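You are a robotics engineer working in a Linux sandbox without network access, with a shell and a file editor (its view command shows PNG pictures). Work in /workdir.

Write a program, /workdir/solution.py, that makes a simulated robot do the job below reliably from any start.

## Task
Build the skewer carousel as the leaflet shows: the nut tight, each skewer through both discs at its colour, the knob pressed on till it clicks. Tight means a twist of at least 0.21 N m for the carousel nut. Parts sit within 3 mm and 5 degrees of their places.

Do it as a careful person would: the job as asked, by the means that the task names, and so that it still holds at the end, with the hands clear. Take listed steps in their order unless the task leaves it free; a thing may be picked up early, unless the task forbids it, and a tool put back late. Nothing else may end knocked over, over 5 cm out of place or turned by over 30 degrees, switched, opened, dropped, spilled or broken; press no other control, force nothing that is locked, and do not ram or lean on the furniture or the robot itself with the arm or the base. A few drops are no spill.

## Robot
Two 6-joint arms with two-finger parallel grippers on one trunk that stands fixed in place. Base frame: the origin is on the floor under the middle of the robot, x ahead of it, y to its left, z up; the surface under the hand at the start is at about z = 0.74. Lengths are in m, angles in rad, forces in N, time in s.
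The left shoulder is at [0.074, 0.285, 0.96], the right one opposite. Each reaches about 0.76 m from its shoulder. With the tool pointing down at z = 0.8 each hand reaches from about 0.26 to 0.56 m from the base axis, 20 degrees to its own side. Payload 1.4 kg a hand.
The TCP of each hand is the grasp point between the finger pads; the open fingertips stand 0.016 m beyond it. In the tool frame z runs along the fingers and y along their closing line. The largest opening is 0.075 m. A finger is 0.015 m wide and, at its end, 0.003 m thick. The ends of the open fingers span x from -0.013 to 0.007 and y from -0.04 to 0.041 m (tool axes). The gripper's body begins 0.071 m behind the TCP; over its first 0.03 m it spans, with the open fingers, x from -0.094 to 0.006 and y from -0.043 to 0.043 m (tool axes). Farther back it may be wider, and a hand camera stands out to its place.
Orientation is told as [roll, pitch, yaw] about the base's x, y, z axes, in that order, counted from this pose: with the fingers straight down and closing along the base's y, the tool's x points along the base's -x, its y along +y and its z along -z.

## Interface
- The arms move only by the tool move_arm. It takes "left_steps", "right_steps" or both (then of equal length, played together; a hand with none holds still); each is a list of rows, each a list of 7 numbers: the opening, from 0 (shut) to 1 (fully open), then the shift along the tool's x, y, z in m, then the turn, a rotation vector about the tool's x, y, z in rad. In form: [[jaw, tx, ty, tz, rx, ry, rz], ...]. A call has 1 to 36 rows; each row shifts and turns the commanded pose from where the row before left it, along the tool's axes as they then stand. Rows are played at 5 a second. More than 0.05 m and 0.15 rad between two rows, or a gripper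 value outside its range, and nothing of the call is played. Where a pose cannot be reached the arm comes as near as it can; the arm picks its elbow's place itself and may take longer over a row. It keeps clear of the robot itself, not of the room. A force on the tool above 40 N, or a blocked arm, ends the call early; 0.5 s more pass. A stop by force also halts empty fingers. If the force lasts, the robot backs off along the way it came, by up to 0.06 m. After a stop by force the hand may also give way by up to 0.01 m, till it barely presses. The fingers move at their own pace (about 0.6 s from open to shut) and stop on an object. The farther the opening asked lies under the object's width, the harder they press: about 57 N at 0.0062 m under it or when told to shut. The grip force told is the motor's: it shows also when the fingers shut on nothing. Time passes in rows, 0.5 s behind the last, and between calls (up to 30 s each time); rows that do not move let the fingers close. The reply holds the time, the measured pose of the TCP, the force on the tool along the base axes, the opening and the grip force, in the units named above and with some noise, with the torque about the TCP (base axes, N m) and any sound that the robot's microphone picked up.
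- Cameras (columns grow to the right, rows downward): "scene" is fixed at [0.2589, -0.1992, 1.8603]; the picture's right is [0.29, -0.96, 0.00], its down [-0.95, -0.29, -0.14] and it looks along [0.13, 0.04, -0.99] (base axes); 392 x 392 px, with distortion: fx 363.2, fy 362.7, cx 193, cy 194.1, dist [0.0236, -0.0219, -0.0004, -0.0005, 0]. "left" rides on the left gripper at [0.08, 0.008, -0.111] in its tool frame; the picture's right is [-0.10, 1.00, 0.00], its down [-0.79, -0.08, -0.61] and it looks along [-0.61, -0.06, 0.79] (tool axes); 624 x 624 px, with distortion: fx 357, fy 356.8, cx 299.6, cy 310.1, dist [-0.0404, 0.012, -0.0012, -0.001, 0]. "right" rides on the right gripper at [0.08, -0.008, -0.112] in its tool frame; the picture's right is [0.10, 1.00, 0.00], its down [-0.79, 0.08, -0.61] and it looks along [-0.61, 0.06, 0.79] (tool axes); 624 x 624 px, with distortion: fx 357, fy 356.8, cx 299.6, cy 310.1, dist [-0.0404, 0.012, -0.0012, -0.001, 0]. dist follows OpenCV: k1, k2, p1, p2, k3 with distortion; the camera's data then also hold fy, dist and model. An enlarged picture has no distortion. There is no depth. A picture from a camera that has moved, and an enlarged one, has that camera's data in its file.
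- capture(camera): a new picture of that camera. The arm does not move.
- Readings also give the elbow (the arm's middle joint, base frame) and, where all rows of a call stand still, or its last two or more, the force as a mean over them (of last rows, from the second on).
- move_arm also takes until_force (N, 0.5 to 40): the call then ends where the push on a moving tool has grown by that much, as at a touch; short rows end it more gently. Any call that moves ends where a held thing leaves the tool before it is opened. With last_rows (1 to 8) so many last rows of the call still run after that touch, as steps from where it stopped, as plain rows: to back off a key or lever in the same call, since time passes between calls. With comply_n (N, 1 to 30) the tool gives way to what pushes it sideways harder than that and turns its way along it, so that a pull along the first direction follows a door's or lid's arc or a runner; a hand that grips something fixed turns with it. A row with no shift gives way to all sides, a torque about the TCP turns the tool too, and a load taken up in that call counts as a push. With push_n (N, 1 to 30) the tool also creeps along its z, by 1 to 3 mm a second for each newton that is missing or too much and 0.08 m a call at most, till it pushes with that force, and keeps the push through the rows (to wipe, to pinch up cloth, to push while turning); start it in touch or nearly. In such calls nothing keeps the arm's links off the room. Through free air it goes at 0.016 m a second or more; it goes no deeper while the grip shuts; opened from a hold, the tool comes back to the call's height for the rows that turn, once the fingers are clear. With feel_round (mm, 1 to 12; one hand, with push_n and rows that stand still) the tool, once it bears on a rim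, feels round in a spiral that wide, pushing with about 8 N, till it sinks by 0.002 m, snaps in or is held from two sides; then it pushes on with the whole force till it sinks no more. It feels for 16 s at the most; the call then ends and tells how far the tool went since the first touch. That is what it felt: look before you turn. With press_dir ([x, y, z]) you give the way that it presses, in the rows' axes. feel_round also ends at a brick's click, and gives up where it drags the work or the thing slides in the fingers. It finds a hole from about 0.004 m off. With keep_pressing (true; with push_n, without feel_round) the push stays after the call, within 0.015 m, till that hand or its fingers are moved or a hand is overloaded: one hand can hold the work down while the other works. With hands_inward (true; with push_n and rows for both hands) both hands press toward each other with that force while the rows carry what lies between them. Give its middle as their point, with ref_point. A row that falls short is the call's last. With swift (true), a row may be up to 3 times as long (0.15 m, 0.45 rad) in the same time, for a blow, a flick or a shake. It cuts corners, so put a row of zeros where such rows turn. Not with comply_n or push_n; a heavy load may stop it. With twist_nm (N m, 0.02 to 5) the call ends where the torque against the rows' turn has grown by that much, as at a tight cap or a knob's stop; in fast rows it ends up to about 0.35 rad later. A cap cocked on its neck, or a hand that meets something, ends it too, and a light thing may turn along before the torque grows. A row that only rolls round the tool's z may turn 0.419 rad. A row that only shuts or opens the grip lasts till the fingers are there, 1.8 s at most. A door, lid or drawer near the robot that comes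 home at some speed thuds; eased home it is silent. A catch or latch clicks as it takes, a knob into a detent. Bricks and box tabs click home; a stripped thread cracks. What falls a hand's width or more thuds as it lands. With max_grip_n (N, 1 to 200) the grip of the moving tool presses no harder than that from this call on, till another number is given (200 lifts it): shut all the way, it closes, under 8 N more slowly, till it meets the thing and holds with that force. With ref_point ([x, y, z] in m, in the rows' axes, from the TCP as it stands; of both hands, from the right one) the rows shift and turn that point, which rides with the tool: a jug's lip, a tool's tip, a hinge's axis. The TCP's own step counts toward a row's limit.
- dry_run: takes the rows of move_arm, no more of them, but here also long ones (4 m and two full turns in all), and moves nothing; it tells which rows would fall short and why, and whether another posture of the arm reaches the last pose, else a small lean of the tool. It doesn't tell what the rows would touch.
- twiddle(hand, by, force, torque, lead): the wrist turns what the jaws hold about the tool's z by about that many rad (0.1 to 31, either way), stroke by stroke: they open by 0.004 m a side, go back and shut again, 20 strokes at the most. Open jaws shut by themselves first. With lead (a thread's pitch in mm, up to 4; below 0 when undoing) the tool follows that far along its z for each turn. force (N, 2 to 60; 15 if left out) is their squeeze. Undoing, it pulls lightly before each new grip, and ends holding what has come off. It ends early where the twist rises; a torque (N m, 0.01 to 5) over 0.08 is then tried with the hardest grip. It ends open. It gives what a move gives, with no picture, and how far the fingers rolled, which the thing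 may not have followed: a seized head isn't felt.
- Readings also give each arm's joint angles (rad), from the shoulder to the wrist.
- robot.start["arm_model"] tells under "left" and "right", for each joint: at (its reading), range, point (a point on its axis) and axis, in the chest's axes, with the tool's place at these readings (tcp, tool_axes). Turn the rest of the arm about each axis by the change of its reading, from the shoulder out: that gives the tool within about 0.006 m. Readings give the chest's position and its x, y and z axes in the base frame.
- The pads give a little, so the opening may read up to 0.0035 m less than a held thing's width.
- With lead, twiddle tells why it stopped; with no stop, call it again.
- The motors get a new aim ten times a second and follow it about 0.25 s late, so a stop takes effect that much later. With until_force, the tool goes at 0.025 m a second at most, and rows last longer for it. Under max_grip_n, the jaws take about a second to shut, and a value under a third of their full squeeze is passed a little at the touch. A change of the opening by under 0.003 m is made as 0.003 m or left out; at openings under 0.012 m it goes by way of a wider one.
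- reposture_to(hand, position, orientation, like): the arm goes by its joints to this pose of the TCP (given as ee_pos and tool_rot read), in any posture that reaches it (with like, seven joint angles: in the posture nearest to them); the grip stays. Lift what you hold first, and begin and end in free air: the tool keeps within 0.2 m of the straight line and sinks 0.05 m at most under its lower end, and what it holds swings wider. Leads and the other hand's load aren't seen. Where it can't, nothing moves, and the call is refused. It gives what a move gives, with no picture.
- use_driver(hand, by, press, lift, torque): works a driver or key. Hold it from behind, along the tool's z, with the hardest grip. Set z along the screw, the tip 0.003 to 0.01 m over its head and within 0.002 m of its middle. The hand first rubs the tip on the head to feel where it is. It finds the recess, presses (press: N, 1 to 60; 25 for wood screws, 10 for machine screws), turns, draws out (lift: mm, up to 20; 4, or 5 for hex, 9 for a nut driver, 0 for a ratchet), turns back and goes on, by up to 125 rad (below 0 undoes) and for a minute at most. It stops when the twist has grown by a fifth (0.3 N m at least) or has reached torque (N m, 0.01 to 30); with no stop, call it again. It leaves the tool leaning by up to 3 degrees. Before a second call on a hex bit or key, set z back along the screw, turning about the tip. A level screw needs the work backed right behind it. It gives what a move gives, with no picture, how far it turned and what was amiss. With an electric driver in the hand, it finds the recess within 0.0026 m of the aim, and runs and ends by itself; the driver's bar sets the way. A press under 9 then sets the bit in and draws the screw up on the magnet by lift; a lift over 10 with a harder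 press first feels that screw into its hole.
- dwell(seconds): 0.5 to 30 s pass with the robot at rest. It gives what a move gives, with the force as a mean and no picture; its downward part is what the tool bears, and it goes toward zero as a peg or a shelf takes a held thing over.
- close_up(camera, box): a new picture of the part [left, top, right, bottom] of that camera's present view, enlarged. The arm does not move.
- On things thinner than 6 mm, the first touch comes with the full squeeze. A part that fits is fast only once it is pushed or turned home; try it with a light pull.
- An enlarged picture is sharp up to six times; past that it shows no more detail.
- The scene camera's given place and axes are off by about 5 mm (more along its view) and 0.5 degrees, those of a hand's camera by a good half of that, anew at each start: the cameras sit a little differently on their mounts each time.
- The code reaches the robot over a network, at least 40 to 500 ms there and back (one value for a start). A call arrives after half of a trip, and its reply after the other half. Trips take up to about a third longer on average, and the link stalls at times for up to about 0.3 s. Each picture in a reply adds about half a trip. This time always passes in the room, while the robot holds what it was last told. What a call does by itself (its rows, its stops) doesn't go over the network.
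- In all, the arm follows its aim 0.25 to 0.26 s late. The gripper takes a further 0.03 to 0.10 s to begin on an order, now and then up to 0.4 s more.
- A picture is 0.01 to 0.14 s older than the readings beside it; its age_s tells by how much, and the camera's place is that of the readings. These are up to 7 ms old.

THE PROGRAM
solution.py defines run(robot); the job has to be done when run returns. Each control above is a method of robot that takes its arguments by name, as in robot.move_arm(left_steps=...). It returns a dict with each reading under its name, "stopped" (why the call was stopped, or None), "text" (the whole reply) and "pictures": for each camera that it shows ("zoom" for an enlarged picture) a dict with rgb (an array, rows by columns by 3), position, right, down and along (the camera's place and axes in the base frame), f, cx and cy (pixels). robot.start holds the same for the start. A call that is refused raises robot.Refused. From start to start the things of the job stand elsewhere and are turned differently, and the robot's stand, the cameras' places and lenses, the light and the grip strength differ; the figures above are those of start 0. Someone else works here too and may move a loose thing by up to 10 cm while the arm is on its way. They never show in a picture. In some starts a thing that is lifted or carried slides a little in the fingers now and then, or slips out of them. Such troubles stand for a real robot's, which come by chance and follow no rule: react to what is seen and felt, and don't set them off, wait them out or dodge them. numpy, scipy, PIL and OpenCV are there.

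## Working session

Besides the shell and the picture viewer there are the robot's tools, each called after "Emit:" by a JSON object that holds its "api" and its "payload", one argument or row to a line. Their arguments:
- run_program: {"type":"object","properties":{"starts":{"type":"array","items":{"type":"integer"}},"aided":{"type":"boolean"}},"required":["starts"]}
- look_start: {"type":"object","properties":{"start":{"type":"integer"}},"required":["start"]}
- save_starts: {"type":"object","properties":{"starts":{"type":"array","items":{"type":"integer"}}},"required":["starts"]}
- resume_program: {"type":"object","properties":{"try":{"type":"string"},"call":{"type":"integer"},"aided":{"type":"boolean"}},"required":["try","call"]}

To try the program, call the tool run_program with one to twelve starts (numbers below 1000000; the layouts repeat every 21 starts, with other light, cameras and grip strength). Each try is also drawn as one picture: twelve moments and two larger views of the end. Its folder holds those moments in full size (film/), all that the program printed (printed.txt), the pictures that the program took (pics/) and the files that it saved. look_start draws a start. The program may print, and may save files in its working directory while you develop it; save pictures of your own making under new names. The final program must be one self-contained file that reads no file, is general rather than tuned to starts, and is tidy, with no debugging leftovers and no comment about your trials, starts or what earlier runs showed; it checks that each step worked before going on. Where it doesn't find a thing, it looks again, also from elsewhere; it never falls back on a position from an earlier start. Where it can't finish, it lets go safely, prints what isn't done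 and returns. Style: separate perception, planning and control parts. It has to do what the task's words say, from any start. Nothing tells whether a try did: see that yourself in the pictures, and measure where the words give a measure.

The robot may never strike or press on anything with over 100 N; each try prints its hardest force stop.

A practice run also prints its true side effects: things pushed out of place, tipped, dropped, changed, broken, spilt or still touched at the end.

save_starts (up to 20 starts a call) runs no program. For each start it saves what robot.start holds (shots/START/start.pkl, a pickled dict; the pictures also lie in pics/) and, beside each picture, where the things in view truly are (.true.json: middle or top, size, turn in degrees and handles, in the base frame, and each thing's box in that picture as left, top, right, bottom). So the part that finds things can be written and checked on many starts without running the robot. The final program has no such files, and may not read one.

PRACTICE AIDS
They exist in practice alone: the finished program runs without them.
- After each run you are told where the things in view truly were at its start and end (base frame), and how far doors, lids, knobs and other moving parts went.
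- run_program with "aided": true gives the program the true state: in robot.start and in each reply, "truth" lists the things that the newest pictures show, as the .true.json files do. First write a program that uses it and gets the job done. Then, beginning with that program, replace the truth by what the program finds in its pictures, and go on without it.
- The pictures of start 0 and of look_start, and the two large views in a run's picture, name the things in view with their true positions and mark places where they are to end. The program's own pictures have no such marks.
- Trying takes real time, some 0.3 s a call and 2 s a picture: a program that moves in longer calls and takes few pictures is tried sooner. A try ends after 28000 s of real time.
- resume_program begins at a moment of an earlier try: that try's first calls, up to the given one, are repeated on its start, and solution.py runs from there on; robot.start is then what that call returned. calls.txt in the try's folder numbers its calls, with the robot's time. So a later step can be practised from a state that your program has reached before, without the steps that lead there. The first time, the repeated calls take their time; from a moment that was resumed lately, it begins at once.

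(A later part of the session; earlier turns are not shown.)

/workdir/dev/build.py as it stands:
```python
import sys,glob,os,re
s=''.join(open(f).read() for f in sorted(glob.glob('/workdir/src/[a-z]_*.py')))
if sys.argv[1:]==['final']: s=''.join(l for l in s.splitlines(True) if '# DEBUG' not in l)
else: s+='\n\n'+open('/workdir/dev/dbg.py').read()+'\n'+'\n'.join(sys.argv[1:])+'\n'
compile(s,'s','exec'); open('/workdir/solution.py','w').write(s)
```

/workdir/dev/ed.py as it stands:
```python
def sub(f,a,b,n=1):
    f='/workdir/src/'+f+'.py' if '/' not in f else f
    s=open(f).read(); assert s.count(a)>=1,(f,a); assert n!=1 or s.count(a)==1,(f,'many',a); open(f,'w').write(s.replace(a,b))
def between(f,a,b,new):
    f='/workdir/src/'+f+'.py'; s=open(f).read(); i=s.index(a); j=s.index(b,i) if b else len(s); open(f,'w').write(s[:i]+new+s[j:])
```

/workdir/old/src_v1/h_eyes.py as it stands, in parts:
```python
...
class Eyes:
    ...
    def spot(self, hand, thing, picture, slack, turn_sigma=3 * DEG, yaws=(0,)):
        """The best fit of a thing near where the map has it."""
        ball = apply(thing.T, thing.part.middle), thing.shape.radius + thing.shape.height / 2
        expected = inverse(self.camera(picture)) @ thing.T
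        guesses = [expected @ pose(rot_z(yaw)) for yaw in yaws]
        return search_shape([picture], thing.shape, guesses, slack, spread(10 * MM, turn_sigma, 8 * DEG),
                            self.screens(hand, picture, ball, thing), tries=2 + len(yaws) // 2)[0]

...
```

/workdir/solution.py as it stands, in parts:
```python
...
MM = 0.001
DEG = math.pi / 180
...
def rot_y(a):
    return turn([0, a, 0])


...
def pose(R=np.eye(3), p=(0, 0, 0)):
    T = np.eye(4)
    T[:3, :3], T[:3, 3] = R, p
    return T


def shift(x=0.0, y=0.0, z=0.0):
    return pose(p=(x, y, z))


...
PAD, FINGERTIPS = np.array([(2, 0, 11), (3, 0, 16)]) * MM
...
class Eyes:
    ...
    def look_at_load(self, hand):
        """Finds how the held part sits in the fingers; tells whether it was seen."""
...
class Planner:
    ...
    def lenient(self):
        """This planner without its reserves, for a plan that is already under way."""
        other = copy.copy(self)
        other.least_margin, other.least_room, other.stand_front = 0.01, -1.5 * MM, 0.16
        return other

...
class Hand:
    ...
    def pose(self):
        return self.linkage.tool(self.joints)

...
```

Emit:
{"api": "run_program", "payload": {
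  "starts": [44,23,1034,35,2107],
  "aided": true
}}

```text
start 44: the program ran to its end; ended at 1395 s after 963 calls; force stops 0; side effects: carousel short is still touched; picture: runs/073_start44/film.png
truly, at the start (base frame, m): carousel foot middle [0.505, 0.136, 0.835], turned 6.0 degrees; drip pan middle [0.399, -0.089, 0.758], turned -90.0 degrees; short spacer middle [0.379, 0.47, 0.756], turned 173.0 degrees; silver skewer disc middle [0.525, 0.34, 0.758], turned -91.0 degrees; long spacer middle [0.6, 0.441, 0.778], turned -131.0 degrees; black skewer disc middle [0.359, 0.342, 0.758], turned -91.0 degrees; brass collar middle [0.348, 0.536, 0.752], turned 47.0 degrees; red skewer middle [0.337, -0.237, 0.809], turned -90.0 degrees; green skewer middle [0.409, -0.236, 0.809], turned -90.0 degrees; red skewer middle [0.373, -0.236, 0.809], turned -90.0 degrees; green skewer middle [0.517, -0.236, 0.809], turned -90.0 degrees; red skewer middle [0.445, -0.236, 0.809], turned -90.0 degrees; green skewer middle [0.553, -0.236, 0.809], turned -90.0 degrees; red skewer middle [0.481, -0.236, 0.809], turned -90.0 degrees; green skewer middle [0.589, -0.235, 0.809], turned -90.0 degrees; carousel nut middle [0.591, -0.054, 0.755], turned 143.0 degrees
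truly, at the end (base frame, m): carousel foot middle [0.358, 0.106, 0.835], turned 1.0 degrees; drip pan middle [0.397, -0.091, 0.758], turned -96.0 degrees; short spacer middle [0.356, 0.105, 0.96], turned 92.0 degrees; silver skewer disc middle [0.537, 0.341, 0.758], turned -74.0 degrees; long spacer middle [0.6, 0.441, 0.778], turned -131.0 degrees; black skewer disc middle [0.359, 0.342, 0.758], turned -91.0 degrees; brass collar middle [0.348, 0.536, 0.752], turned 47.0 degrees; red skewer middle [0.337, -0.237, 0.809], turned -90.0 degrees; green skewer middle [0.409, -0.236, 0.809], turned -90.0 degrees; red skewer middle [0.373, -0.236, 0.809], turned -90.0 degrees; green skewer middle [0.517, -0.236, 0.809], turned -90.0 degrees; red skewer middle [0.445, -0.236, 0.809], turned -90.0 degrees; green skewer middle [0.553, -0.236, 0.809], turned -90.0 degrees; red skewer middle [0.481, -0.236, 0.809], turned -90.0 degrees; green skewer middle [0.589, -0.235, 0.809], turned -90.0 degrees; carousel nut middle [0.591, -0.054, 0.755], turned 143.0 degrees

start 23: the program ran to its end; ended at 1601 s after 1060 calls; force stops 0; side effects: carousel collar is still touched; picture: runs/073_start23/film.png
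truly, at the start (base frame, m): carousel foot middle [0.505, 0.136, 0.835], turned 6.0 degrees; drip pan middle [0.399, -0.089, 0.758], turned -90.0 degrees; short spacer middle [0.379, 0.47, 0.756], turned 173.0 degrees; silver skewer disc middle [0.525, 0.34, 0.758], turned -91.0 degrees; long spacer middle [0.6, 0.441, 0.778], turned -131.0 degrees; black skewer disc middle [0.359, 0.342, 0.758], turned -91.0 degrees; brass collar middle [0.348, 0.536, 0.752], turned 47.0 degrees; red skewer middle [0.337, -0.237, 0.809], turned -90.0 degrees; green skewer middle [0.409, -0.236, 0.809], turned -90.0 degrees; red skewer middle [0.373, -0.236, 0.809], turned -90.0 degrees; green skewer middle [0.517, -0.236, 0.809], turned -90.0 degrees; red skewer middle [0.445, -0.236, 0.809], turned -90.0 degrees; green skewer middle [0.553, -0.236, 0.809], turned -90.0 degrees; red skewer middle [0.481, -0.236, 0.809], turned -90.0 degrees; green skewer middle [0.589, -0.235, 0.809], turned -90.0 degrees; carousel nut middle [0.591, -0.054, 0.755], turned 143.0 degrees
truly, at the end (base frame, m): carousel foot middle [0.359, 0.114, 0.835], turned -2.0 degrees; drip pan middle [0.396, -0.092, 0.758], turned -108.0 degrees; short spacer middle [0.376, 0.465, 0.756], turned 107.0 degrees; silver skewer disc middle [0.523, 0.341, 0.758], turned -16.0 degrees; long spacer middle [0.6, 0.441, 0.778], turned -131.0 degrees; black skewer disc middle [0.359, 0.342, 0.758], turned -91.0 degrees; brass collar middle [0.358, 0.115, 0.958], turned -92.0 degrees; red skewer middle [0.337, -0.237, 0.809], turned -90.0 degrees; green skewer middle [0.409, -0.236, 0.809], turned -90.0 degrees; red skewer middle [0.373, -0.236, 0.809], turned -90.0 degrees; green skewer middle [0.517, -0.236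, 0.809], turned -90.0 degrees; red skewer middle [0.445, -0.236, 0.809], turned -90.0 degrees; green skewer middle [0.553, -0.236, 0.809], turned -90.0 degrees; red skewer middle [0.481, -0.236, 0.809], turned -90.0 degrees; green skewer middle [0.589, -0.235, 0.809], turned -90.0 degrees; carousel nut middle [0.591, -0.054, 0.755], turned 143.0 degrees

start 1034: the program ran to its end; ended at 1278 s after 1115 calls; force stops 0; side effects: carousel collar is still touched; picture: runs/073_start1034/film.png
truly, at the start (base frame, m): carousel foot middle [0.472, 0.022, 0.835], turned -89.0 degrees; drip pan middle [0.384, -0.214, 0.758], turned -6.0 degrees; short spacer middle [0.305, 0.438, 0.748], turned 68.0 degrees; silver skewer disc middle [0.544, 0.242, 0.758], turned -99.0 degrees; long spacer middle [0.602, 0.36, 0.778], turned 53.0 degrees; black skewer disc middle [0.38, 0.267, 0.758], turned -99.0 degrees; brass collar middle [0.407, 0.379, 0.755], turned 97.0 degrees; red skewer middle [0.345, -0.354, 0.809], turned -89.0 degrees; green skewer middle [0.417, -0.352, 0.809], turned -89.0 degrees; red skewer middle [0.381, -0.353, 0.809], turned -89.0 degrees; green skewer middle [0.524, -0.35, 0.809], turned -89.0 degrees; red skewer middle [0.452, -0.351, 0.809], turned -89.0 degrees; green skewer middle [0.56, -0.349, 0.809], turned -89.0 degrees; red skewer middle [0.488, -0.351, 0.809], turned -89.0 degrees; green skewer middle [0.596, -0.348, 0.809], turned -89.0 degrees; carousel nut middle [0.614, -0.137, 0.755], turned 27.0 degrees
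truly, at the end (base frame, m): carousel foot middle [0.372, -0.001, 0.835], turned -93.0 degrees; drip pan middle [0.383, -0.214, 0.758], turned 2.0 degrees; short spacer middle [0.452, 0.47, 0.748], turned 134.0 degrees; silver skewer disc middle [0.547, 0.244, 0.758], turned -58.0 degrees; long spacer middle [0.602, 0.36, 0.778], turned 53.0 degrees; black skewer disc middle [0.38, 0.267, 0.758], turned -99.0 degrees; brass collar middle [0.373, 0.0, 0.958], turned -2.0 degrees; red skewer middle [0.345, -0.354, 0.809], turned -89.0 degrees; green skewer middle [0.417, -0.352, 0.809], turned -89.0 degrees; red skewer middle [0.381, -0.353, 0.809], turned -89.0 degrees; green skewer middle [0.524, -0.35, 0.809], turned -89.0 degrees; red skewer middle [0.453, -0.351, 0.809], turned -89.0 degrees; green skewer middle [0.56, -0.349, 0.809], turned -89.0 degrees; red skewer middle [0.489, -0.351, 0.809], turned -89.0 degrees; green skewer middle [0.596, -0.348, 0.809], turned -89.0 degrees; carousel nut middle [0.614, -0.137, 0.755], turned 27.0 degrees

start 35: the program ran to its end; ended at 1329 s after 1122 calls; force stops 0; side effects: carousel collar is still touched; picture: runs/073_start35/film.png
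truly, at the start (base frame, m): carousel foot middle [0.502, 0.141, 0.835], turned 7.0 degrees; drip pan middle [0.389, -0.091, 0.758], turned -85.0 degrees; short spacer middle [0.296, 0.502, 0.753], turned 77.0 degrees; silver skewer disc middle [0.555, 0.363, 0.758], turned -162.0 degrees; long spacer middle [0.592, 0.495, 0.778], turned -105.0 degrees; black skewer disc middle [0.382, 0.354, 0.758], turned -90.0 degrees; brass collar middle [0.367, 0.542, 0.754], turned 33.0 degrees; red skewer middle [0.339, -0.243, 0.809], turned -85.0 degrees; green skewer middle [0.411, -0.237, 0.809], turned -85.0 degrees; red skewer middle [0.375, -0.24, 0.809], turned -85.0 degrees; green skewer middle [0.518, -0.227, 0.809], turned -85.0 degrees; red skewer middle [0.446, -0.233, 0.809], turned -85.0 degrees; green skewer middle [0.554, -0.224, 0.809], turned -85.0 degrees; red skewer middle [0.482, -0.23, 0.809], turned -85.0 degrees; green skewer middle [0.59, -0.22, 0.809], turned -85.0 degrees; carousel nut middle [0.572, -0.057, 0.755], turned 1.0 degrees
truly, at the end (base frame, m): carousel foot middle [0.352, 0.123, 0.835], turned 6.0 degrees; drip pan middle [0.387, -0.092, 0.758], turned -79.0 degrees; short spacer middle [0.297, 0.5, 0.753], turned 62.0 degrees; silver skewer disc middle [0.555, 0.363, 0.758], turned -162.0 degrees; long spacer middle [0.592, 0.495, 0.778], turned -105.0 degrees; black skewer disc middle [0.382, 0.354, 0.758], turned -90.0 degrees; brass collar middle [0.35, 0.122, 0.959], turned -84.0 degrees; red skewer middle [0.339, -0.243, 0.809], turned -85.0 degrees; green skewer middle [0.411, -0.237, 0.809], turned -85.0 degrees; red skewer middle [0.375, -0.24, 0.809], turned -85.0 degrees; green skewer middle [0.518, -0.227, 0.809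], turned -85.0 degrees; red skewer middle [0.447, -0.233, 0.809], turned -85.0 degrees; green skewer middle [0.554, -0.224, 0.809], turned -85.0 degrees; red skewer middle [0.482, -0.23, 0.809], turned -85.0 degrees; green skewer middle [0.59, -0.22, 0.809], turned -85.0 degrees; carousel nut middle [0.572, -0.057, 0.755], turned 1.0 degrees

start 2107: the program ran to its end; ended at 1751 s after 1158 calls; force stops 0; side effects: carousel collar is still touched; picture: runs/073_start2107/film.png
truly, at the start (base frame, m): carousel foot middle [0.529, 0.033, 0.835], turned 177.0 degrees; drip pan middle [0.379, -0.23, 0.758], turned 176.0 degrees; short spacer middle [0.387, 0.381, 0.756], turned 154.0 degrees; silver skewer disc middle [0.538, 0.248, 0.758], turned -90.0 degrees; long spacer middle [0.608, 0.383, 0.778], turned -157.0 degrees; black skewer disc middle [0.372, 0.248, 0.758], turned -90.0 degrees; brass collar middle [0.346, 0.447, 0.751], turned -115.0 degrees; red skewer middle [0.348, -0.343, 0.809], turned -95.0 degrees; green skewer middle [0.419, -0.35, 0.809], turned -95.0 degrees; red skewer middle [0.384, -0.347, 0.809], turned -95.0 degrees; green skewer middle [0.527, -0.36, 0.809], turned -95.0 degrees; red skewer middle [0.455, -0.353, 0.809], turned -95.0 degrees; green skewer middle [0.563, -0.364, 0.809], turned -95.0 degrees; red skewer middle [0.491, -0.357, 0.809], turned -95.0 degrees; green skewer middle [0.599, -0.367, 0.809], turned -95.0 degrees; carousel nut middle [0.555, -0.151, 0.755], turned -13.0 degrees
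truly, at the end (base frame, m): carousel foot middle [0.395, 0.001, 0.835], turned 171.0 degrees; drip pan middle [0.378, -0.231, 0.758], turned 177.0 degrees; short spacer middle [0.388, 0.379, 0.756], turned 108.0 degrees; silver skewer disc middle [0.537, 0.247, 0.758], turned -105.0 degrees; long spacer middle [0.608, 0.383, 0.778], turned -157.0 degrees; black skewer disc middle [0.372, 0.248, 0.758], turned -90.0 degrees; brass collar middle [0.392, 0.001, 0.959], turned 175.0 degrees; red skewer middle [0.348, -0.343, 0.809], turned -95.0 degrees; green skewer middle [0.419, -0.35, 0.809], turned -95.0 degrees; red skewer middle [0.384, -0.347, 0.809], turned -95.0 degrees; green skewer middle [0.527, -0.36, 0.809], turned -95.0 degrees; red skewer middle [0.455, -0.353, 0.809], turned -95.0 degrees; green skewer middle [0.563, -0.364, 0.809], turned -95.0 degrees; red skewer middle [0.491, -0.357, 0.809], turned -95.0 degrees; green skewer middle [0.599, -0.367, 0.809], turned -95.0 degrees; carousel nut middle [0.555, -0.151, 0.755], turned -13.0 degrees
```

```bash
cd /workdir; for d in runs/073*; do echo "== $d"; grep -h "RESULT\|Traceback\|Error\|Trouble" $d/log.txt | cut -c1-150; done
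```

```text
== runs/073_start1034
RESULT 0 drip pan ok 9 lowered 1 swing 0.0 | pulls + swing 0.4 | e [0.9 0.8 0. ] 7.6
RESULT 1 drip pan ok 9 lowered 17 swing 0.7 | pulls + swing 0.1 | e [-2.1  1.4  0. ] 5.6
RESULT 2 drip pan ok 19 lowered 1 swing 0.7 | pulls + swing 0.0 | e [-0.  -1.6  0. ] -4.5
RESULT 3 drip pan ok 53 lowered 2 swing 0.4 | pulls + swing 0.0 | e [-1.4 -2.4  0. ] -7.0
RESULT 4 drip pan ok 19 lowered 1 swing 0.4 | pulls + swing 0.0 | e [-2.3 -0.6  0. ] 3.1
RESULT 5 silver disc ok 14 lowered 1 swing 0.4 | pulls + swing 0.2 | e [-1.1  0.3  0. ] 4.3
RESULT 6 silver disc ok 21 lowered 1 swing 1.1 | pulls + swing 0.4 | e [-1.  1.  0.] -5.7
RESULT 7 silver disc ok 28 lowered 1 swing 1.7 | pulls + swing 0.8 | e [-1.7  1.2  0. ] -4.1
RESULT 8 silver disc ok 14 lowered 1 swing 1.7 | pulls + swing 0.4 | e [ 1.4 -1.9  0. ] -6.9
RESULT 9 silver disc ok 23 lowered 1 swing 6.7 | pulls - + swing 1.0 | e [1.4 0.4 0. ] -6.8
RESULT 10 short spacer ok 15 lowered 1 swing 0.1 | pulls + swing 0.4 | e [ 1.6 -0.8  0. ] 4.8
RESULT 11 short spacer ok 14 lowered 1 swing 0.2 | pulls + swing 0.2 | e [0.7 1.5 0. ] 4.2
RESULT 12 short spacer ok 15 lowered 1 swing 0.3 | pulls + swing 0.1 | e [ 0.9 -0.6  0. ] -5.1
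RESULT 13 short spacer ok 14 lowered 1 swing 0.3 | pulls + swing 0.2 | e [1.3 1.3 0. ] 7.7
RESULT 14 short spacer ok 17 lowered 1 swing 0.1 | pulls + swing 0.1 | e [ 2.9 -0.2  0. ] 8.0
RESULT 15 ? T:stopped in row 4 (left hand): the held t
RESULT 16 brass collar ok 36 lowered 1 swing 1.0 | pulls + swing 0.4 | e [-0.9 -0.5  0. ] -7.2
RESULT 17 brass collar ok 35 lowered 1 swing 0.2 | pulls + swing 0.1 | e [-0.2  1.2  0. ] -7.1
RESULT 18 brass collar ok 17 lowered 1 swing 0.3 | pulls + swing 0.2 | e [2.7 0.3 0. ] -7.5
RESULT 19 brass collar ok 3 lowered 2 swing 0.1 | pulls + swing 0.2 | e [1.2 0.1 0. ] 3.4
== runs/073_start2107
RESULT 0 drip pan ok 14 lowered 1 swing 0.1 | pulls + swing 0.0 | e [-0.1 -1.3  0. ] -3.7
RESULT 1 drip pan ok 20 lowered 1 swing 0.2 | pulls + swing 0.0 | e [ 2.2 -0.2  0. ] -5.1
RESULT 2 drip pan ok 17 lowered 1 swing 0.0 | pulls + swing 0.0 | e [-0.2  2.5  0. ] 7.8
RESULT 3 drip pan ok 23 lowered 1 swing 0.6 | pulls + swing 0.0 | e [-1.3 -0.8  0. ] -4.4
RESULT 4 drip pan ok 12 lowered 1 swing 0.0 | pulls + swing 0.0 | e [ 1.5 -0.2  0. ] -3.4
RESULT 5 silver disc ok 15 lowered 1 swing 2.4 | pulls - + swing 1.0 | e [0.8 2.3 0. ] -4.6
RESULT 6 silver disc ok 16 lowered 1 swing 0.8 | pulls + swing 0.1 | e [-0.3 -2.5  0. ] -6.7
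RESULT 7 silver disc ok 33 lowered 3 swing 0.3 | pulls + swing 0.1 | e [-2.7  0.4  0. ] 5.5
RESULT 8 silver disc ok 11 lowered 1 swing 0.3 | pulls + swing 0.0 | e [-1.4 -0.5  0. ] -4.5
RESULT 9 silver disc ok 13 lowered 1 swing 0.6 | pulls + swing 0.1 | e [ 0.4 -1.3  0. ] -4.2
RESULT 10 short spacer ok 11 lowered 1 swing 0.2 | pulls + swing 0.1 | e [1.2 0.1 0. ] 4.8
RESULT 11 short spacer ok 14 lowered 1 swing 0.2 | pulls + swing 0.1 | e [ 2.  -1.3  0. ] 4.7
RESULT 12 short spacer ok 30 lowered 1 swing 0.4 | pulls + swing 0.1 | e [ 0.1 -1.8  0. ] -5.6
RESULT 13 short spacer ok 50 lowered 1 swing 3.1 | pulls + swing 0.3 | e [-1.8 -0.8  0. ] -5.2
RESULT 14 short spacer ok 12 lowered 1 swing 0.7 | pulls + swing 0.2 | e [0.6 1.3 0. ] 3.8
RESULT 15 brass collar ok 21 lowered 1 swing 0.2 | pulls + swing 0.1 | e [ 0.6 -1.5  0. ] 6.2
RESULT 16 brass collar ok 16 lowered 1 swing 0.1 | pulls + swing 0.1 | e [-1.4  0.9  0. ] -6.8
RESULT 17 brass collar ok 16 lowered 1 swing 0.1 | pulls + swing 0.1 | e [1.9 0.6 0. ] 4.7
RESULT 18 brass collar ok 14 lowered 2 swing 0.1 | pulls + swing 0.2 | e [-1.2 -0.3  0. ] 3.8
RESULT 19 brass collar ok 22 lowered 3 swing 0.1 | pulls + swing 0.2 | e [-0.3 -2.1  0. ] -5.8
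== runs/073_start23
RESULT 0 drip pan ok 56 lowered 1 swing 0.3 | pulls + swing 0.0 | e [-2.4  1.7  0. ] -7.3
RESULT 1 drip pan ok 7 lowered 1 swing 0.0 | pulls - - + swing 1.4 | e [ 0.8 -1.2  0. ] 3.4
RESULT 2 drip pan ok 4 lowered 1 swing 0.1 | pulls + swing 0.0 | e [ 1.  -0.1  0. ] 4.7
RESULT 3 drip pan ok 13 lowered 1 swing 0.5 | pulls + swing 0.0 | e [-0.2 -1.1  0. ] -3.1
RESULT 4 drip pan ok 37 lowered 3 swing 0.0 | pulls + swing 0.0 | e [-0.   2.9  0. ] -5.2
RESULT 5 silver disc ok 17 lowered 1 swing 0.8 | pulls + swing 0.2 | e [-2.8  1.   0. ] 3.6
RESULT 6 silver disc ok 11 lowered 1 swing 0.8 | pulls + swing 0.1 | e [ 0.8 -1.5  0. ] 5.4
RESULT 7 silver disc ok 13 lowered 2 swing 3.9 | pulls + swing 0.7 | e [-0.4  1.9  0. ] 4.5
RESULT 8 silver disc ok 11 lowered 1 swing 0.1 | pulls + swing 0.1 | e [-2.1  0.2  0. ] 5.5
RESULT 9 silver disc ok 12 lowered 1 swing 0.4 | pulls + swing 0.1 | e [1.6 0.3 0. ] -6.9
RESULT 10 short spacer ok 42 lowered 1 swing 1.5 | pulls + swing 0.3 | e [1.3 0.5 0. ] -5.9
RESULT 11 short spacer ok 15 lowered 3 swing 0.8 | pulls + swing 0.1 | e [0.7 0.8 0. ] 7.1
RESULT 12 short spacer ok 7 lowered 3 swing 0.2 | pulls + swing 0.1 | e [-2.2  0.5  0. ] 4.9
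RESULT 13 short spacer ok 8 lowered 1 swing 0.0 | pulls + swing 0.1 | e [1.3 2.1 0. ] 4.3
RESULT 14 short spacer ok 26 lowered 1 swing 2.1 | pulls + swing 0.1 | e [ 1.  -2.2  0. ] 4.7
RESULT 15 brass collar ok 11 lowered 1 swing 0.6 | pulls + swing 0.2 | e [ 2.1 -2.   0. ] -4.9
RESULT 16 brass collar ok 13 lowered 1 swing 0.3 | pulls + swing 0.0 | e [-0.3 -1.7  0. ] -6.7
RESULT 17 brass collar ok 13 lowered 1 swing 0.3 | pulls + swing 0.1 | e [-1.4 -1.4  0. ] -6.8
RESULT 18 brass collar ok 15 lowered 1 swing 0.2 | pulls + swing 0.1 | e [ 1.6 -0.6  0. ] -3.0
RESULT 19 brass collar ok 16 lowered 1 swing 0.2 | pulls + swing 0.1 | e [1.2 0.9 0. ] 5.5
== runs/073_start35
RESULT 0 drip pan ok 23 lowered 1 swing 0.2 | pulls + swing 0.0 | e [-1.8  1.2  0. ] 6.1
RESULT 1 drip pan ok 19 lowered 2 swing 0.9 | pulls + swing 0.1 | e [-0.4  1.3  0. ] 6.3
RESULT 2 drip pan ok 12 lowered 1 swing 0.4 | pulls + swing 0.0 | e [ 1.1 -1.8  0. ] -4.9
RESULT 3 drip pan ok 16 lowered 18 swing 2.4 | pulls - - - + swing 2.9 | e [-0.1 -1.6  0. ] -6.1
RESULT 4 drip pan ok 10 lowered 1 swing 0.0 | pulls + swing 0.0 | e [ 2.4 -1.4  0. ] -7.3
RESULT 5 silver disc ok 12 lowered 1 swing 0.8 | pulls + swing 0.1 | e [-1.1  1.2  0. ] -3.2
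RESULT 6 silver disc ok 14 lowered 1 swing 0.3 | pulls + swing 0.0 | e [0.2 1.4 0. ] 5.7
RESULT 7 silver disc ok 14 lowered 1 swing 0.3 | pulls - + swing 0.7 | e [-2.3 -1.5  0. ] 5.3
RESULT 8 silver disc ok 10 lowered 1 swing 1.3 | pulls + swing 0.1 | e [ 2.7 -0.6  0. ] 5.9
RESULT 9 silver disc ok 20 lowered 1 swing 4.8 | pulls - + swing 0.1 | e [-0.4 -1.2  0. ] -6.9
RESULT 10 short spacer ok 30 lowered 1 swing 0.2 | pulls + swing 0.1 | e [-2.8 -0.4  0. ] -3.1
RESULT 11 short spacer ok 30 lowered 2 swing 0.1 | pulls + swing 0.1 | e [1.2 0.8 0. ] -6.9
RESULT 12 short spacer ok 67 lowered 1 swing 0.3 | pulls + swing 0.1 | e [-1.5  1.4  0. ] 4.5
RESULT 13 short spacer ok 9 lowered 1 swing 0.1 | pulls + swing 0.1 | e [ 1.1 -2.3  0. ] 4.4
RESULT 14 short spacer ok 15 lowered 1 swing 0.0 | pulls + swing 0.1 | e [-1.1 -0.1  0. ] 3.6
RESULT 15 brass collar ok 11 lowered 1 swing 0.3 | pulls + swing 0.2 | e [2.2 1.3 0. ] 4.1
RESULT 16 brass collar ok 14 lowered 1 swing 0.1 | pulls + swing 0.0 | e [-0.3 -1.6  0. ] 4.1
RESULT 17 brass collar ok 23 lowered 1 swing 0.3 | pulls + swing 0.0 | e [0.3 1.3 0. ] 4.4
RESULT 18 brass collar ok 19 lowered 1 swing 0.5 | pulls + swing 0.3 | e [-0.1  1.4  0. ] 4.5
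RESULT 19 brass collar ok 11 lowered 1 swing 0.3 | pulls + swing 0.1 | e [ 1.7 -1.   0. ] 5.1
== runs/073_start44
RESULT 0 drip pan ok 16 lowered 1 swing 0.1 | pulls + swing 0.0 | e [-0.4 -1.9  0. ] -7.8
RESULT 1 drip pan ok 9 lowered 1 swing 0.1 | pulls + swing 0.0 | e [1.2 0.8 0. ] -4.8
RESULT 2 drip pan ok 13 lowered 9 swing 1.6 | pulls + swing 1.4 | e [-1.   0.1  0. ] -5.9
RESULT 3 drip pan ok 8 lowered 1 swing 0.2 | pulls + swing 0.4 | e [ 0.1 -2.5  0. ] -3.1
RESULT 4 drip pan ok 23 lowered 21 swing 0.3 | pulls - + swing 0.1 | e [0.5 2.5 0. ] 5.8
RESULT 5 silver disc ok 20 lowered 1 swing 0.6 | pulls + swing 0.0 | e [-1.7  0.7  0. ] -5.8
RESULT 6 silver disc ok 22 lowered 3 swing 2.3 | pulls + swing 0.2 | e [0.1 1.2 0. ] -3.3
RESULT 7 silver disc ok 16 lowered 15 swing 5.1 | pulls + swing 0.6 | e [ 0.9 -0.8  0. ] 7.7
RESULT 8 silver disc ok 25 lowered 2 swing 0.9 | pulls + swing 0.6 | e [0.4 1.6 0. ] 7.7
RESULT 9 silver disc ok 14 lowered 1 swing 0.7 | pulls + swing 0.1 | e [ 1.3 -0.7  0. ] 4.9
RESULT 10 short spacer ok 18 lowered 1 swing 0.7 | pulls + swing 0.1 | e [ 1.5 -0.2  0. ] -4.1
RESULT 11 short spacer ok 35 lowered 1 swing 1.6 | pulls + swing 0.1 | e [1.  0.6 0. ] 8.0
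RESULT 12 short spacer ok 27 lowered 1 swing 0.5 | pulls + swing 0.0 | e [ 1.1 -0.7  0. ] 7.7
RESULT 13 short spacer ok 13 lowered 1 swing 0.1 | pulls + swing 0.0 | e [-0.1 -1.2  0. ] 4.1
RESULT 14 short spacer ok 21 lowered 1 swing 3.4 | pulls + swing 0.1 | e [ 1.7 -0.4  0. ] -3.1
Traceback (most recent call last):
<run_path>.Trouble: there is no place for the short spacer
```

```bash
cd /workdir; tail -32 runs/073_start44/log.txt | cut -c1-200; grep -n "^pick\|load short" runs/073_start44/log.txt | cut -c1-200 | tail -40; sed -n 120,189p src/e_map.py; grep -n "def free_spots" -A22 src/*.py
```

```text
  [157 c932 l] load short spacer 0.82 tilt 0.6 err [-0.5  5.1 -0. ] yaw 4.9 true tilt 1 change [ 0.1 -0.1  0. ] [ 0.6  0.9 -0. ]
    c933 l wriggle 9 off [-1.7 -0.2  0.2] rot 1.3 F [0.  1.2 7.1] Mz 0.07 gap 28.6
    c935 l sink off [-0.2 -0.8 14.9] rot 0.3 F [-4.2  2.9  3.3] Mz 0.11 gap 28.6 STOP
    c936 l sink off [-0.1 -0.9 14.6] rot 0.1 F [-3.8  1.6  3.2] Mz 0.06 gap 28.3 STOP
BLOCKED at 154.6
  [158 c938 l] load short spacer 0.68 tilt 1.9 err [-0.8  4.3  0.1] yaw 5.2 true tilt 2 change [-0.4  0.3  0.1] [ 1.3  1.5 -0. ]
    c939 l wriggle 9 off [-0.8  0.1  1.5] rot 1.4 F [-3.9  3.7 11.3] Mz 0.05 gap 28.3
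    c940 l wriggle 10 off [-1.1  0.1  1.1] rot 2.3 F [-3.8  1.6  9.3] Mz 0.04 gap 28.3
    c941 l wriggle 11 off [-0.9  0.1  0.9] rot 4.2 F [-4.6  4.2  6.5] Mz -0.03 gap 28.3
    c942 l wriggle 12 off [-1.   0.2  0.7] rot 5.3 F [-4.3  3.4 10.8] Mz -0.04 gap 28.3
    c943 l wriggle 13 off [-1.5  0.7 -0.4] rot 6.8 F [ 3.5 -1.7  0.2] Mz -0.14 gap 28.3
    c945 l sink off [-0.5  0.5  8.7] rot 0.4 F [ 2.  -1.5 -3.5] Mz -0.10 gap 28.3 STOP
    c946 l sink off [-0.4  0.4  6. ] rot 0.3 F [-0.8 -1.7 -2.1] Mz 0.01 gap 28.3 STOP
    c947 l sink off [-0.6  0.4  3.5] rot 0.4 F [ 2.8 -1.4 -0.4] Mz -0.04 gap 28.3 STOP
    c948 l sink off [-0.8  0.2  0.7] rot 0.1 F [-3.   2.3  4. ] Mz -0.03 gap 28.3
    c949 l sink off [-0.4  0.2 -0.2] rot 0.2 F [-3.1  0.7  3.5] Mz -0.01 gap 28.3
release at 129.8 planned 130.0 seat 32.0
  [159 c950 l] load short spacer 0.76 tilt 0.5 err [-1.6  5.  -0.1] yaw 5.4 true tilt 0 change [-0.1  0.1 -0. ] [0.2 0.2 0. ]
  [160 c961 l] load short spacer 0.86 tilt 0.5 err [-1.3  4.6  0.1] yaw 5.3 true tilt 0 change [ 0.2 -0.2 -0. ] [-0.1 -0.  -0. ]
RESULT 14 short spacer ok 21 lowered 1 swing 3.4 | pulls + swing 0.1 | e [ 1.7 -0.4  0. ] -3.1
  [161 c963 l] load short spacer 0.96 tilt 0.3 err [-0.4  4.   0. ] yaw 5.2 true tilt 0 change [ 0.2 -0.1 -0. ] [-0. -0. -0.]
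Traceback (most recent call last):
  File "solution.py", line 2832, in run
    try: experiment(job)
         ~~~~~~~~~~^^^^^
  File "solution.py", line 2829, in experiment
    if norm(difference(h0,hand.hold)[3:])>5*DEG: h.put_down(hand)
                                                 ~~~~~~~~~~^^^^^^
  File "solution.py", line 2230, in put_down
    raise Trouble(f'there is no place for the {part.name}')
<run_path>.Trouble: there is no place for the short spacer

191:pick drip pan left direct  cost 0.1 lean 50 at [394.6 -87.5 746. ] tilt 1
368:pick silver disc left direct  cost 0.2 lean 50 at [521.1 348.7 746.5] tilt 1
476:pick silver disc left direct  cost 0.4 lean 50 at [538.1 349.5 748.3] tilt 0
542:pick short spacer left direct  cost 0.4 lean 50 at [373.6 481.  747.7] tilt 1
548:  [131 c734 l] load short spacer 0.84 tilt 1.5 err [-4.9  9.4  0.2] yaw 0.4 true tilt 0 change [0.5 0.8 0.7] [ 0.1  0.2 -0. ]
551:  [133 c738 l] load short spacer 0.90 tilt 0.4 err [-0.9  5.2 -0.4] yaw -0.5 true tilt 0 change [ 0. -0.  0.] [-0.  -0.1 -0. ]
561:  [134 c754 l] load short spacer 0.84 tilt 0.6 err [-1.5  5.1 -0.1] yaw 0.3 true tilt 1 change [-0.1  0.1  0. ] [ 0.2  0.2 -0.1]
573:  [136 c776 l] load short spacer 0.84 tilt 0.6 err [-1.3  5.   0.3] yaw -0.9 true tilt 1 change [-0.1  0.1  0. ] [-0.  -0.1 -0. ]
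577:  [138 c782 l] load short spacer 0.90 tilt 0.4 err [-1.4  5.3 -0.6] yaw -0.7 true tilt 0 change [ 0.1 -0.  -0. ] [ 0.  0. -0.]
586:  [139 c790 l] load short spacer 0.78 tilt 0.6 err [-1.8  5.7  0.3] yaw -0.5 true tilt 1 change [-0.1  0.1 -0. ] [ 0.  0. -0.]
611:  [140 c816 l] load short spacer 0.74 tilt 1.6 err [-1.6  4.6 -0.4] yaw 1.0 true tilt 1 change [-0.3  0.2  0.1] [1.1 1.3 0. ]
618:  [142 c833 l] load short spacer 0.77 tilt 0.5 err [-1.4  5.3  0.1] yaw 1.3 true tilt 0 change [ 0. -0. -0.] [ 0.1  0.1 -0. ]
622:  [144 c839 l] load short spacer 0.71 tilt 1.2 err [-0.8  4.4 -0.3] yaw 0.6 true tilt 0 change [ 0.5 -0.5 -0.3] [ 0.5  0.7 -0. ]
631:  [145 c847 l] load short spacer 0.74 tilt 0.2 err [-2.3  5.8 -0.1] yaw 1.8 true tilt 1 change [-1.4  1.3  0.4] [0.4 0.4 0. ]
643:  [146 c860 l] load short spacer 0.82 tilt 1.7 err [-2.1  5.4  0.4] yaw 1.5 true tilt 2 change [ 0.1 -0.  -0. ] [ 0.  0. -0.]
648:  [147 c866 l] load short spacer 0.83 tilt 0.3 err [-1.7  5.5  0.2] yaw 1.0 true tilt 0 change [ 0.1 -0.1 -0. ] [-0. -0.  0.]
653:  [148 c871 l] load short spacer 0.64 tilt 0.2 err [-1.6  5.4  0.1] yaw 2.1 true tilt 0 change [ 0.4 -0.4 -0.1] [-0.  0.  0.]
654:  [149 c881 l] load short spacer 0.79 tilt 0.4 err [-2.2  4.4  0.2] yaw 1.6 true tilt 0 change [-0.3  0.3  0.1] [ 0. -0.  0.]
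658:  [151 c887 l] load short spacer 0.90 tilt 0.2 err [-1.6  4.9 -0.4] yaw 1.9 true tilt 0 change [-0.2  0.2  0. ] [0. 0. 0.]
667:  [152 c900 l] load short spacer 0.70 tilt 0.2 err [-1.9  3.8 -0.1] yaw 2.2 true tilt 0 change [ 0.5 -0.5 -0. ] [-0.1 -0.1 -0. ]
675:  [153 c908 l] load short spacer 0.73 tilt 0.1 err [-2.3  4.3  0.4] yaw 2.1 true tilt 0 change [ 0.1 -0.  -0. ] [ 0.1  0.1 -0. ]
676:  [154 c919 l] load short spacer 0.86 tilt 0.3 err [-1.4  5.  -0.2] yaw 2.2 true tilt 0 change [ 0.1 -0.1 -0. ] [-0.  0.  0.]
680:  [156 c925 l] load short spacer 0.96 tilt 0.5 err [-1.   4.9 -0.5] yaw 2.2 true tilt 0 change [ 0.2 -0.2 -0. ] [ 0.1  0.1 -0. ]
689:  [157 c932 l] load short spacer 0.82 tilt 0.6 err [-0.5  5.1 -0. ] yaw 4.9 true tilt 1 change [ 0.1 -0.1  0. ] [ 0.6  0.9 -0. ]
694:  [158 c938 l] load short spacer 0.68 tilt 1.9 err [-0.8  4.3  0.1] yaw 5.2 true tilt 2 change [-0.4  0.3  0.1] [ 1.3  1.5 -0. ]
706:  [159 c950 l] load short spacer 0.76 tilt 0.5 err [-1.6  5.  -0.1] yaw 5.4 true tilt 0 change [-0.1  0.1 -0. ] [0.2 0.2 0. ]
707:  [160 c961 l] load short spacer 0.86 tilt 0.5 err [-1.3  4.6  0.1] yaw 5.3 true tilt 0 change [ 0.2 -0.2 -0. ] [-0.1 -0.  -0. ]
709:  [161 c963 l] load short spacer 0.96 tilt 0.3 err [-0.4  4.   0. ] yaw 5.2 true tilt 0 change [ 0.2 -0.1 -0. ] [-0. -0. -0.]
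        return [plates[-1] for plates in tops if plates]

    def level(self, point):
        """The height of the open flat top at a point, or else of the table."""
        return max([TABLE] + [middle[2] for middle, radius in self.plates() if norm((middle - point)[:2]) < radius])

    def compare(self, thing, sighting):
        """Miss of the sighting, its rates of change, and the share of it that the arm's model can't tell."""
        camera, rates = self.calibrations[sighting.side].camera(sighting.q, sighting.sense)
        expected = inverse(camera) @ thing.T
        rates = carry(expected) @ rates
        J = np.c_[np.zeros((6, 48)), np.eye(6)]
        J[:, self.COLUMNS[sighting.side]] = -rates
        noise = rates[:, :6] @ rates[:, :6].T * self.JOINT_NOISE ** 2
        return difference(sighting.T, expected), J, noise + np.linalg.inv(spread(0.3 * MM, 0.1 * DEG))

    def equations(self, thing):
        """The thing's normal equations for the arms' errors alone, and how its pose follows from them."""
        H, g = np.zeros((54, 54)), np.zeros(54)
        for anchor, information in thing.priors():
            H[48:, 48:] += information
            g[48:] += information @ difference(anchor, thing.T)
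        for sighting in thing.sightings:
            miss, J, noise = self.compare(thing, sighting)
            W = np.linalg.inv(noise + sighting.covariance)
            W /= 1 + miss @ W @ miss / 30
            H += J.T @ W @ J
            g += J.T @ W @ miss
        follow = np.linalg.solve(H[48:, 48:], np.c_[H[48:, :48], g[48:]])
        reduced = np.c_[H[:48, :48], g[:48]] - H[:48, 48:] @ follow
        return reduced[:, :48], reduced[:, 48], follow

    def solve(self, rounds=3):
        things = [t for t in self.things if t.sightings]
        for _ in range(rounds):
            blocks = [self.equations(t) for t in things]
            H = self.known + sum(b[0] for b in blocks)
            step = -np.linalg.solve(H, self.known @ self.errors - self.known_pull + sum(b[1] for b in blocks))
            for side, columns in self.COLUMNS.items():
                self.calibrations[side].errors += step[columns]
            for thing, (_, _, follow) in zip(things, blocks):
                thing.T = thing.T @ twist(-follow @ np.r_[step, 1])

    def learn_seat(self, side, fit):
        """Takes in where the camera saw its own fingers."""
        lens = self.calibrations[side].lens
        J = np.zeros((6, 48))
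        J[:, self.COLUMNS[side]][:, 18:] = -carry(inverse(lens))
        W = np.linalg.inv(fit.covariance + np.linalg.inv(spread(0.4 * MM, 1.0 * DEG)))
        self.known += J.T @ W @ J
        self.known_pull += J.T @ W @ (J @ self.errors - difference(fit.T, inverse(lens)))

    def loosen(self, thing, T=None, shift_sigma=0.1, turn_sigma=1.0):
        """The thing may have moved: its sightings stay only as what they tell about the arms."""
        H, g, _ = self.equations(thing)
        self.known += H
        self.known_pull += H @ self.errors - g
        thing.T = thing.T if T is None else T
        thing.sightings, thing.memory = [], (thing.T, spread(shift_sigma, turn_sigma))

    def remove(self, thing):
        self.loosen(thing)
        self.things.remove(thing)
        self.traces[thing.part] = thing.T[:3, 3]

    def as_seen(self, thing):
        """The thing's pose with the arm's momentary error put on it, for a move from where it was last seen."""
        sighting = thing.sightings[-1]
        miss, _, noise = self.compare(thing, sighting)
        return thing.T @ twist(-noise @ np.linalg.solve(noise + sighting.covariance, miss))
src/h_plan.py:156:def free_spots(world, part):
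src/h_plan.py-157-    """Upright poses, on a board or on the table between them, at which the part has room."""
src/h_plan.py-158-    radius, found = part.shape.radius, []
src/h_plan.py-159-    near = min([apply(T, body.corners)[:, 0].min() for body, T in world.fixtures], default=0.3) + radius
src/h_plan.py-160-    grid = np.array([(x, y, 0) for x in np.arange(near, 0.56, 0.025) for y in np.arange(-0.45, 0.5, 0.025)])
src/h_plan.py-161-    footprint = np.vstack([ring(r, BOARD - 4 * MM, 16) for r in (0.5 * radius, radius + 0.01)])
src/h_plan.py-162-    below = world.distance(grid[:, None] + footprint)
src/h_plan.py-163-    for level, even in ((BOARD, below.max(1) < 0), (TABLE, below.min(1) > 0)):
src/h_plan.py-164-        spots = grid[even] + level * UP
src/h_plan.py-165-        found += [upright(spot) for spot in spots[world.distance(spots + 0.01 * UP, fixtures=False) > radius + 0.015]]
src/h_plan.py-166-    return found
src/h_plan.py-167-
src/h_plan.py-168-
src/h_plan.py-169-class Planner:
src/h_plan.py-170-    """Plans for one arm among the things of the map. misses: tool poses at which a grasp has failed."""
src/h_plan.py-171-
src/h_plan.py-172-    TRAVEL_ROOM = 12 * MM
src/h_plan.py-173-
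src/h_plan.py-174-    def __init__(self, world, side):
src/h_plan.py-175-        self.world, self.calibration = world, world.calibrations[side]
src/h_plan.py-176-        self.linkage = self.calibration.linkage
src/h_plan.py-177-        self.outward = np.sign(self.linkage.base[1])
src/h_plan.py-178-        self.solids, self.misses = [], []
```

```bash
cd /workdir; sed -n 68,175p src/h_plan.py
```

```text
    OFFSETS = np.array([(0, 0), (0, 0), (1, 0), (-1, 0), (0, 1), (0, -1), (1, 1), (-1, 1), (-1, -1), (1, -1),
                        (2, 0), (-2, 0)])

    def __init__(self, height, step):
        self.height, self.step = height, step

    def correction(self, hold, offset):
        """The error of the hold that one of the offsets stands for. A long part swings about the pads."""
        closing, pad = hold[1, :3], apply(inverse(hold), PAD)
        aside = self.step * offset @ [np.cross(closing, UP), closing]
        return pose(p=aside) if norm(pad) < 0.07 else pose(turn_onto(-pad, aside - pad), pad) @ pose(p=-pad)


class Destination:
    """Where a part is to go: down the z axis of a place on the foot.

    home: how low it goes there. deep: how low the hand has to bring it at the least. lean: how the fingers
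    had best lean there. seen: the place as the carrying hand last saw it; None until the part is brought
    over it, and again once it has been looked for there in vain.
    """

    def __init__(self, part, foot, place=np.eye(4)):
        self.part, self.foot, self.place, self.seen = part, foot, place, None
        if part in SKEWERS:
            self.gates = [Gate(UPPER_HOLES, 2 * MM), Gate(LOWER_HOLES, 3 * MM)]
            self.deep, self.lean = part.seat + 6 * MM, 30 * DEG
        elif part.square:
            self.gates = [Gate(STUD_TOP, 2.5 * MM)]
            self.deep = max(part.seat, 0.141 - part.shape.height)
            self.lean = (50 if part.seat < LOWER_HOLES else 38) * DEG
        else:
            self.gates = [Gate(STUD_TOP, 1.2 * MM)]
            self.deep, self.lean = max(part.seat, THREAD_TOP), 25 * DEG
        self.entry, self.home = self.gates[0].height, THREAD_TOP if part is NUT else part.seat
        self.hover = self.entry + 22 * MM
        self.detail = apply(place, ring(0.02, self.entry, 4)) if part in SKEWERS else FOOT.detail

    def tool(self, hold, height, yaw=0.0):
        """The tool pose that has the held part at this height over the place."""
        return self.seen @ upright(height * UP, yaw) @ inverse(hold)

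    def height(self, T):
        """How high over the place a part at this pose is."""
        return difference(self.seen, T)[2]

    def runs(self, tools):
        """The tool poses that put the part in, for each grasp and each turn of the part."""
        goals = self.foot.T @ self.place @ self.part.turns
        run = raised(goals @ tools[:, None], (self.deep, self.entry + 4 * MM, self.hover))
        return np.concatenate([run, run[..., :1, :, :] @ RETREAT], -3)

    def costs(self, runs):
        """How badly the fingers lean in each run; infinite where the camera would not see the way in."""
        tool = runs[..., 0, :, :]
        off = np.arctan2(-tool[..., 2, 0], -tool[..., 2, 2]) - self.lean
        seeing = (-32 * DEG < off) & (off < (15 if self.part is LONG_SPACER else 32) * DEG)
        return np.where(seeing, np.abs(off) / (12 * DEG), np.inf)


def skewer_place(hole, lower_yaw):
    """The line through one of the eight upper holes and its mate in a lower disc that is turned a little."""
    upper = rot_z(hole * QUARTER / 2) @ [HOLE_CIRCLE, 0, UPPER_HOLES]
    lower = rot_z(hole * QUARTER / 2 + lower_yaw) @ [HOLE_CIRCLE, 0, LOWER_HOLES]
    return pose(turn_onto(UP, upper - lower), upper) @ shift(z=-UPPER_HOLES)


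def handy_spot(world, foot, bases):
    """Where to slide the foot so that both arms can work on it; None if it is as well where it stands."""
    here = foot.T[:3, 3]
    steps = np.array([(x, y, 0) for x in np.arange(-0.26, 0.08, 0.01) for y in np.arange(-0.16, 0.16, 0.01)])
    corners = np.vstack([apply(T, body.corners) for body, T in world.fixtures] + [here - [0.05, 0, 0]])
    steps = steps[here[0] + steps[:, 0] >= max(0.35, corners[:, 0].min() + 0.05)]

    def cost(spots):
        far = norm(spots[..., None, :2] - bases[:, :2], axis=-1)
        return np.maximum(far - 0.45, 0).sum(-1) + 0.1 * norm(spots - here, axis=-1)

    def passable(indices):
        ways = np.linspace(0, 1, 9)[:, None] * steps[indices, None]
        room = world.distance(here + ways[:, :, None] + ring(FOOT.shape.radius, 4 * MM, 36), skip=foot).min(-1)
        costs = 100 * cost(here + steps[indices]) + 50 * np.maximum(0.02 - room[:, 1:], 0).mean(1)
        return np.where(room.min(1) >= np.minimum(room[:, 0] - MM, 8 * MM), costs, np.inf)

    choice, least = cheapest(100 * cost(here + steps), passable)
    return upright(here + steps[choice], yaw_of(foot.T)) if least < 100 * (cost(here) - 0.025) else None


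def free_spots(world, part):
    """Upright poses, on a board or on the table between them, at which the part has room."""
    radius, found = part.shape.radius, []
    near = min([apply(T, body.corners)[:, 0].min() for body, T in world.fixtures], default=0.3) + radius
    grid = np.array([(x, y, 0) for x in np.arange(near, 0.56, 0.025) for y in np.arange(-0.45, 0.5, 0.025)])
    footprint = np.vstack([ring(r, BOARD - 4 * MM, 16) for r in (0.5 * radius, radius + 0.01)])
    below = world.distance(grid[:, None] + footprint)
    for level, even in ((BOARD, below.max(1) < 0), (TABLE, below.min(1) > 0)):
        spots = grid[even] + level * UP
        found += [upright(spot) for spot in spots[world.distance(spots + 0.01 * UP, fixtures=False) > radius + 0.015]]
    return found


class Planner:
    """Plans for one arm among the things of the map. misses: tool poses at which a grasp has failed."""

    TRAVEL_ROOM = 12 * MM

    def __init__(self, world, side):
        self.world, self.calibration = world, world.calibrations[side]
```

```bash
cd /workdir/dev; python3 - <<'E'
from ed import *
between('k_handling','''        A wide part may come down on its rim''','''            tool = hand.planner.lenient().setting_down''','''        A wide part may come down on its rim, and then swings level between the pads.
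        A small one that sits too deep in the fingers is let go just above the spot."""
        part = hand.load
        self.eyes.look_at_load(hand)
        swung = [pose(rot_y(a * DEG), PAD) @ pose(p=-PAD) @ hand.hold for a in (0, -10, 10, -20, 20, -30, 30)]
        for hold in swung if part.flat else [hand.hold @ shift(z=-drop * MM) for drop in (0, 3, 6, 10)]:
''')
E
cd ..; sed -n '/def put_down/,/def line_up/p' src/k_handling.py; cp -r src src_bak_074; python3 dev/build.py final; awk 'length>120' solution.py; grep -n "DEBUG\|trace(\|debug(\|print(" solution.py; python3 -m pyflakes solution.py 2>&1 | head; wc -l solution.py; md5sum solution.py
```

```text
    def put_down(self, hand):
        """Sets the held part back where it came from, or on a free spot.
        A wide part may come down on its rim, and then swings level between the pads.
        A small one that sits too deep in the fingers is let go just above the spot."""
        part = hand.load
        self.eyes.look_at_load(hand)
        swung = [pose(rot_y(a * DEG), PAD) @ pose(p=-PAD) @ hand.hold for a in (0, -10, 10, -20, 20, -30, 30)]
        for hold in swung if part.flat else [hand.hold @ shift(z=-drop * MM) for drop in (0, 3, 6, 10)]:
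            tool = hand.planner.lenient().setting_down(part, hold, self.origin)
            if tool is not None:
                break
        else:
            raise Trouble(f'there is no place for the {part.name}')
        hand.travel(shift(z=HOVER) @ tool)
        hand.hold = hold
        for offset in 2 * MM * Gate.OFFSETS[1:]:
            hand.settle(shift(*offset, HOVER - 10 * MM) @ tool, hand.hold[:3, 3])
            if hand.sink(shift(*offset) @ tool, 6) < 15 * MM:
                break
        else:
            raise Trouble(f'the {part.name} does not come down')
        self.world.things.append(Thing(part, hand.pose @ hand.hold))
        hand.let_go(jaw_room(part))
        hand.glide(backed(hand.pose, [HOVER])[0])

    def line_up(self, hand, destination):
2625:        print(f'The nut is tight: {twist:.2f} N m.')
2652:                print(f'Trouble at "{name}": {trouble}')
2670:        print('Not done: ' + '; '.join(left) if left else 'The carousel is built.')
python3.13: No module named pyflakes
2674 solution.py
e266f058b355a4f8227e90062cf794e3  solution.py
```

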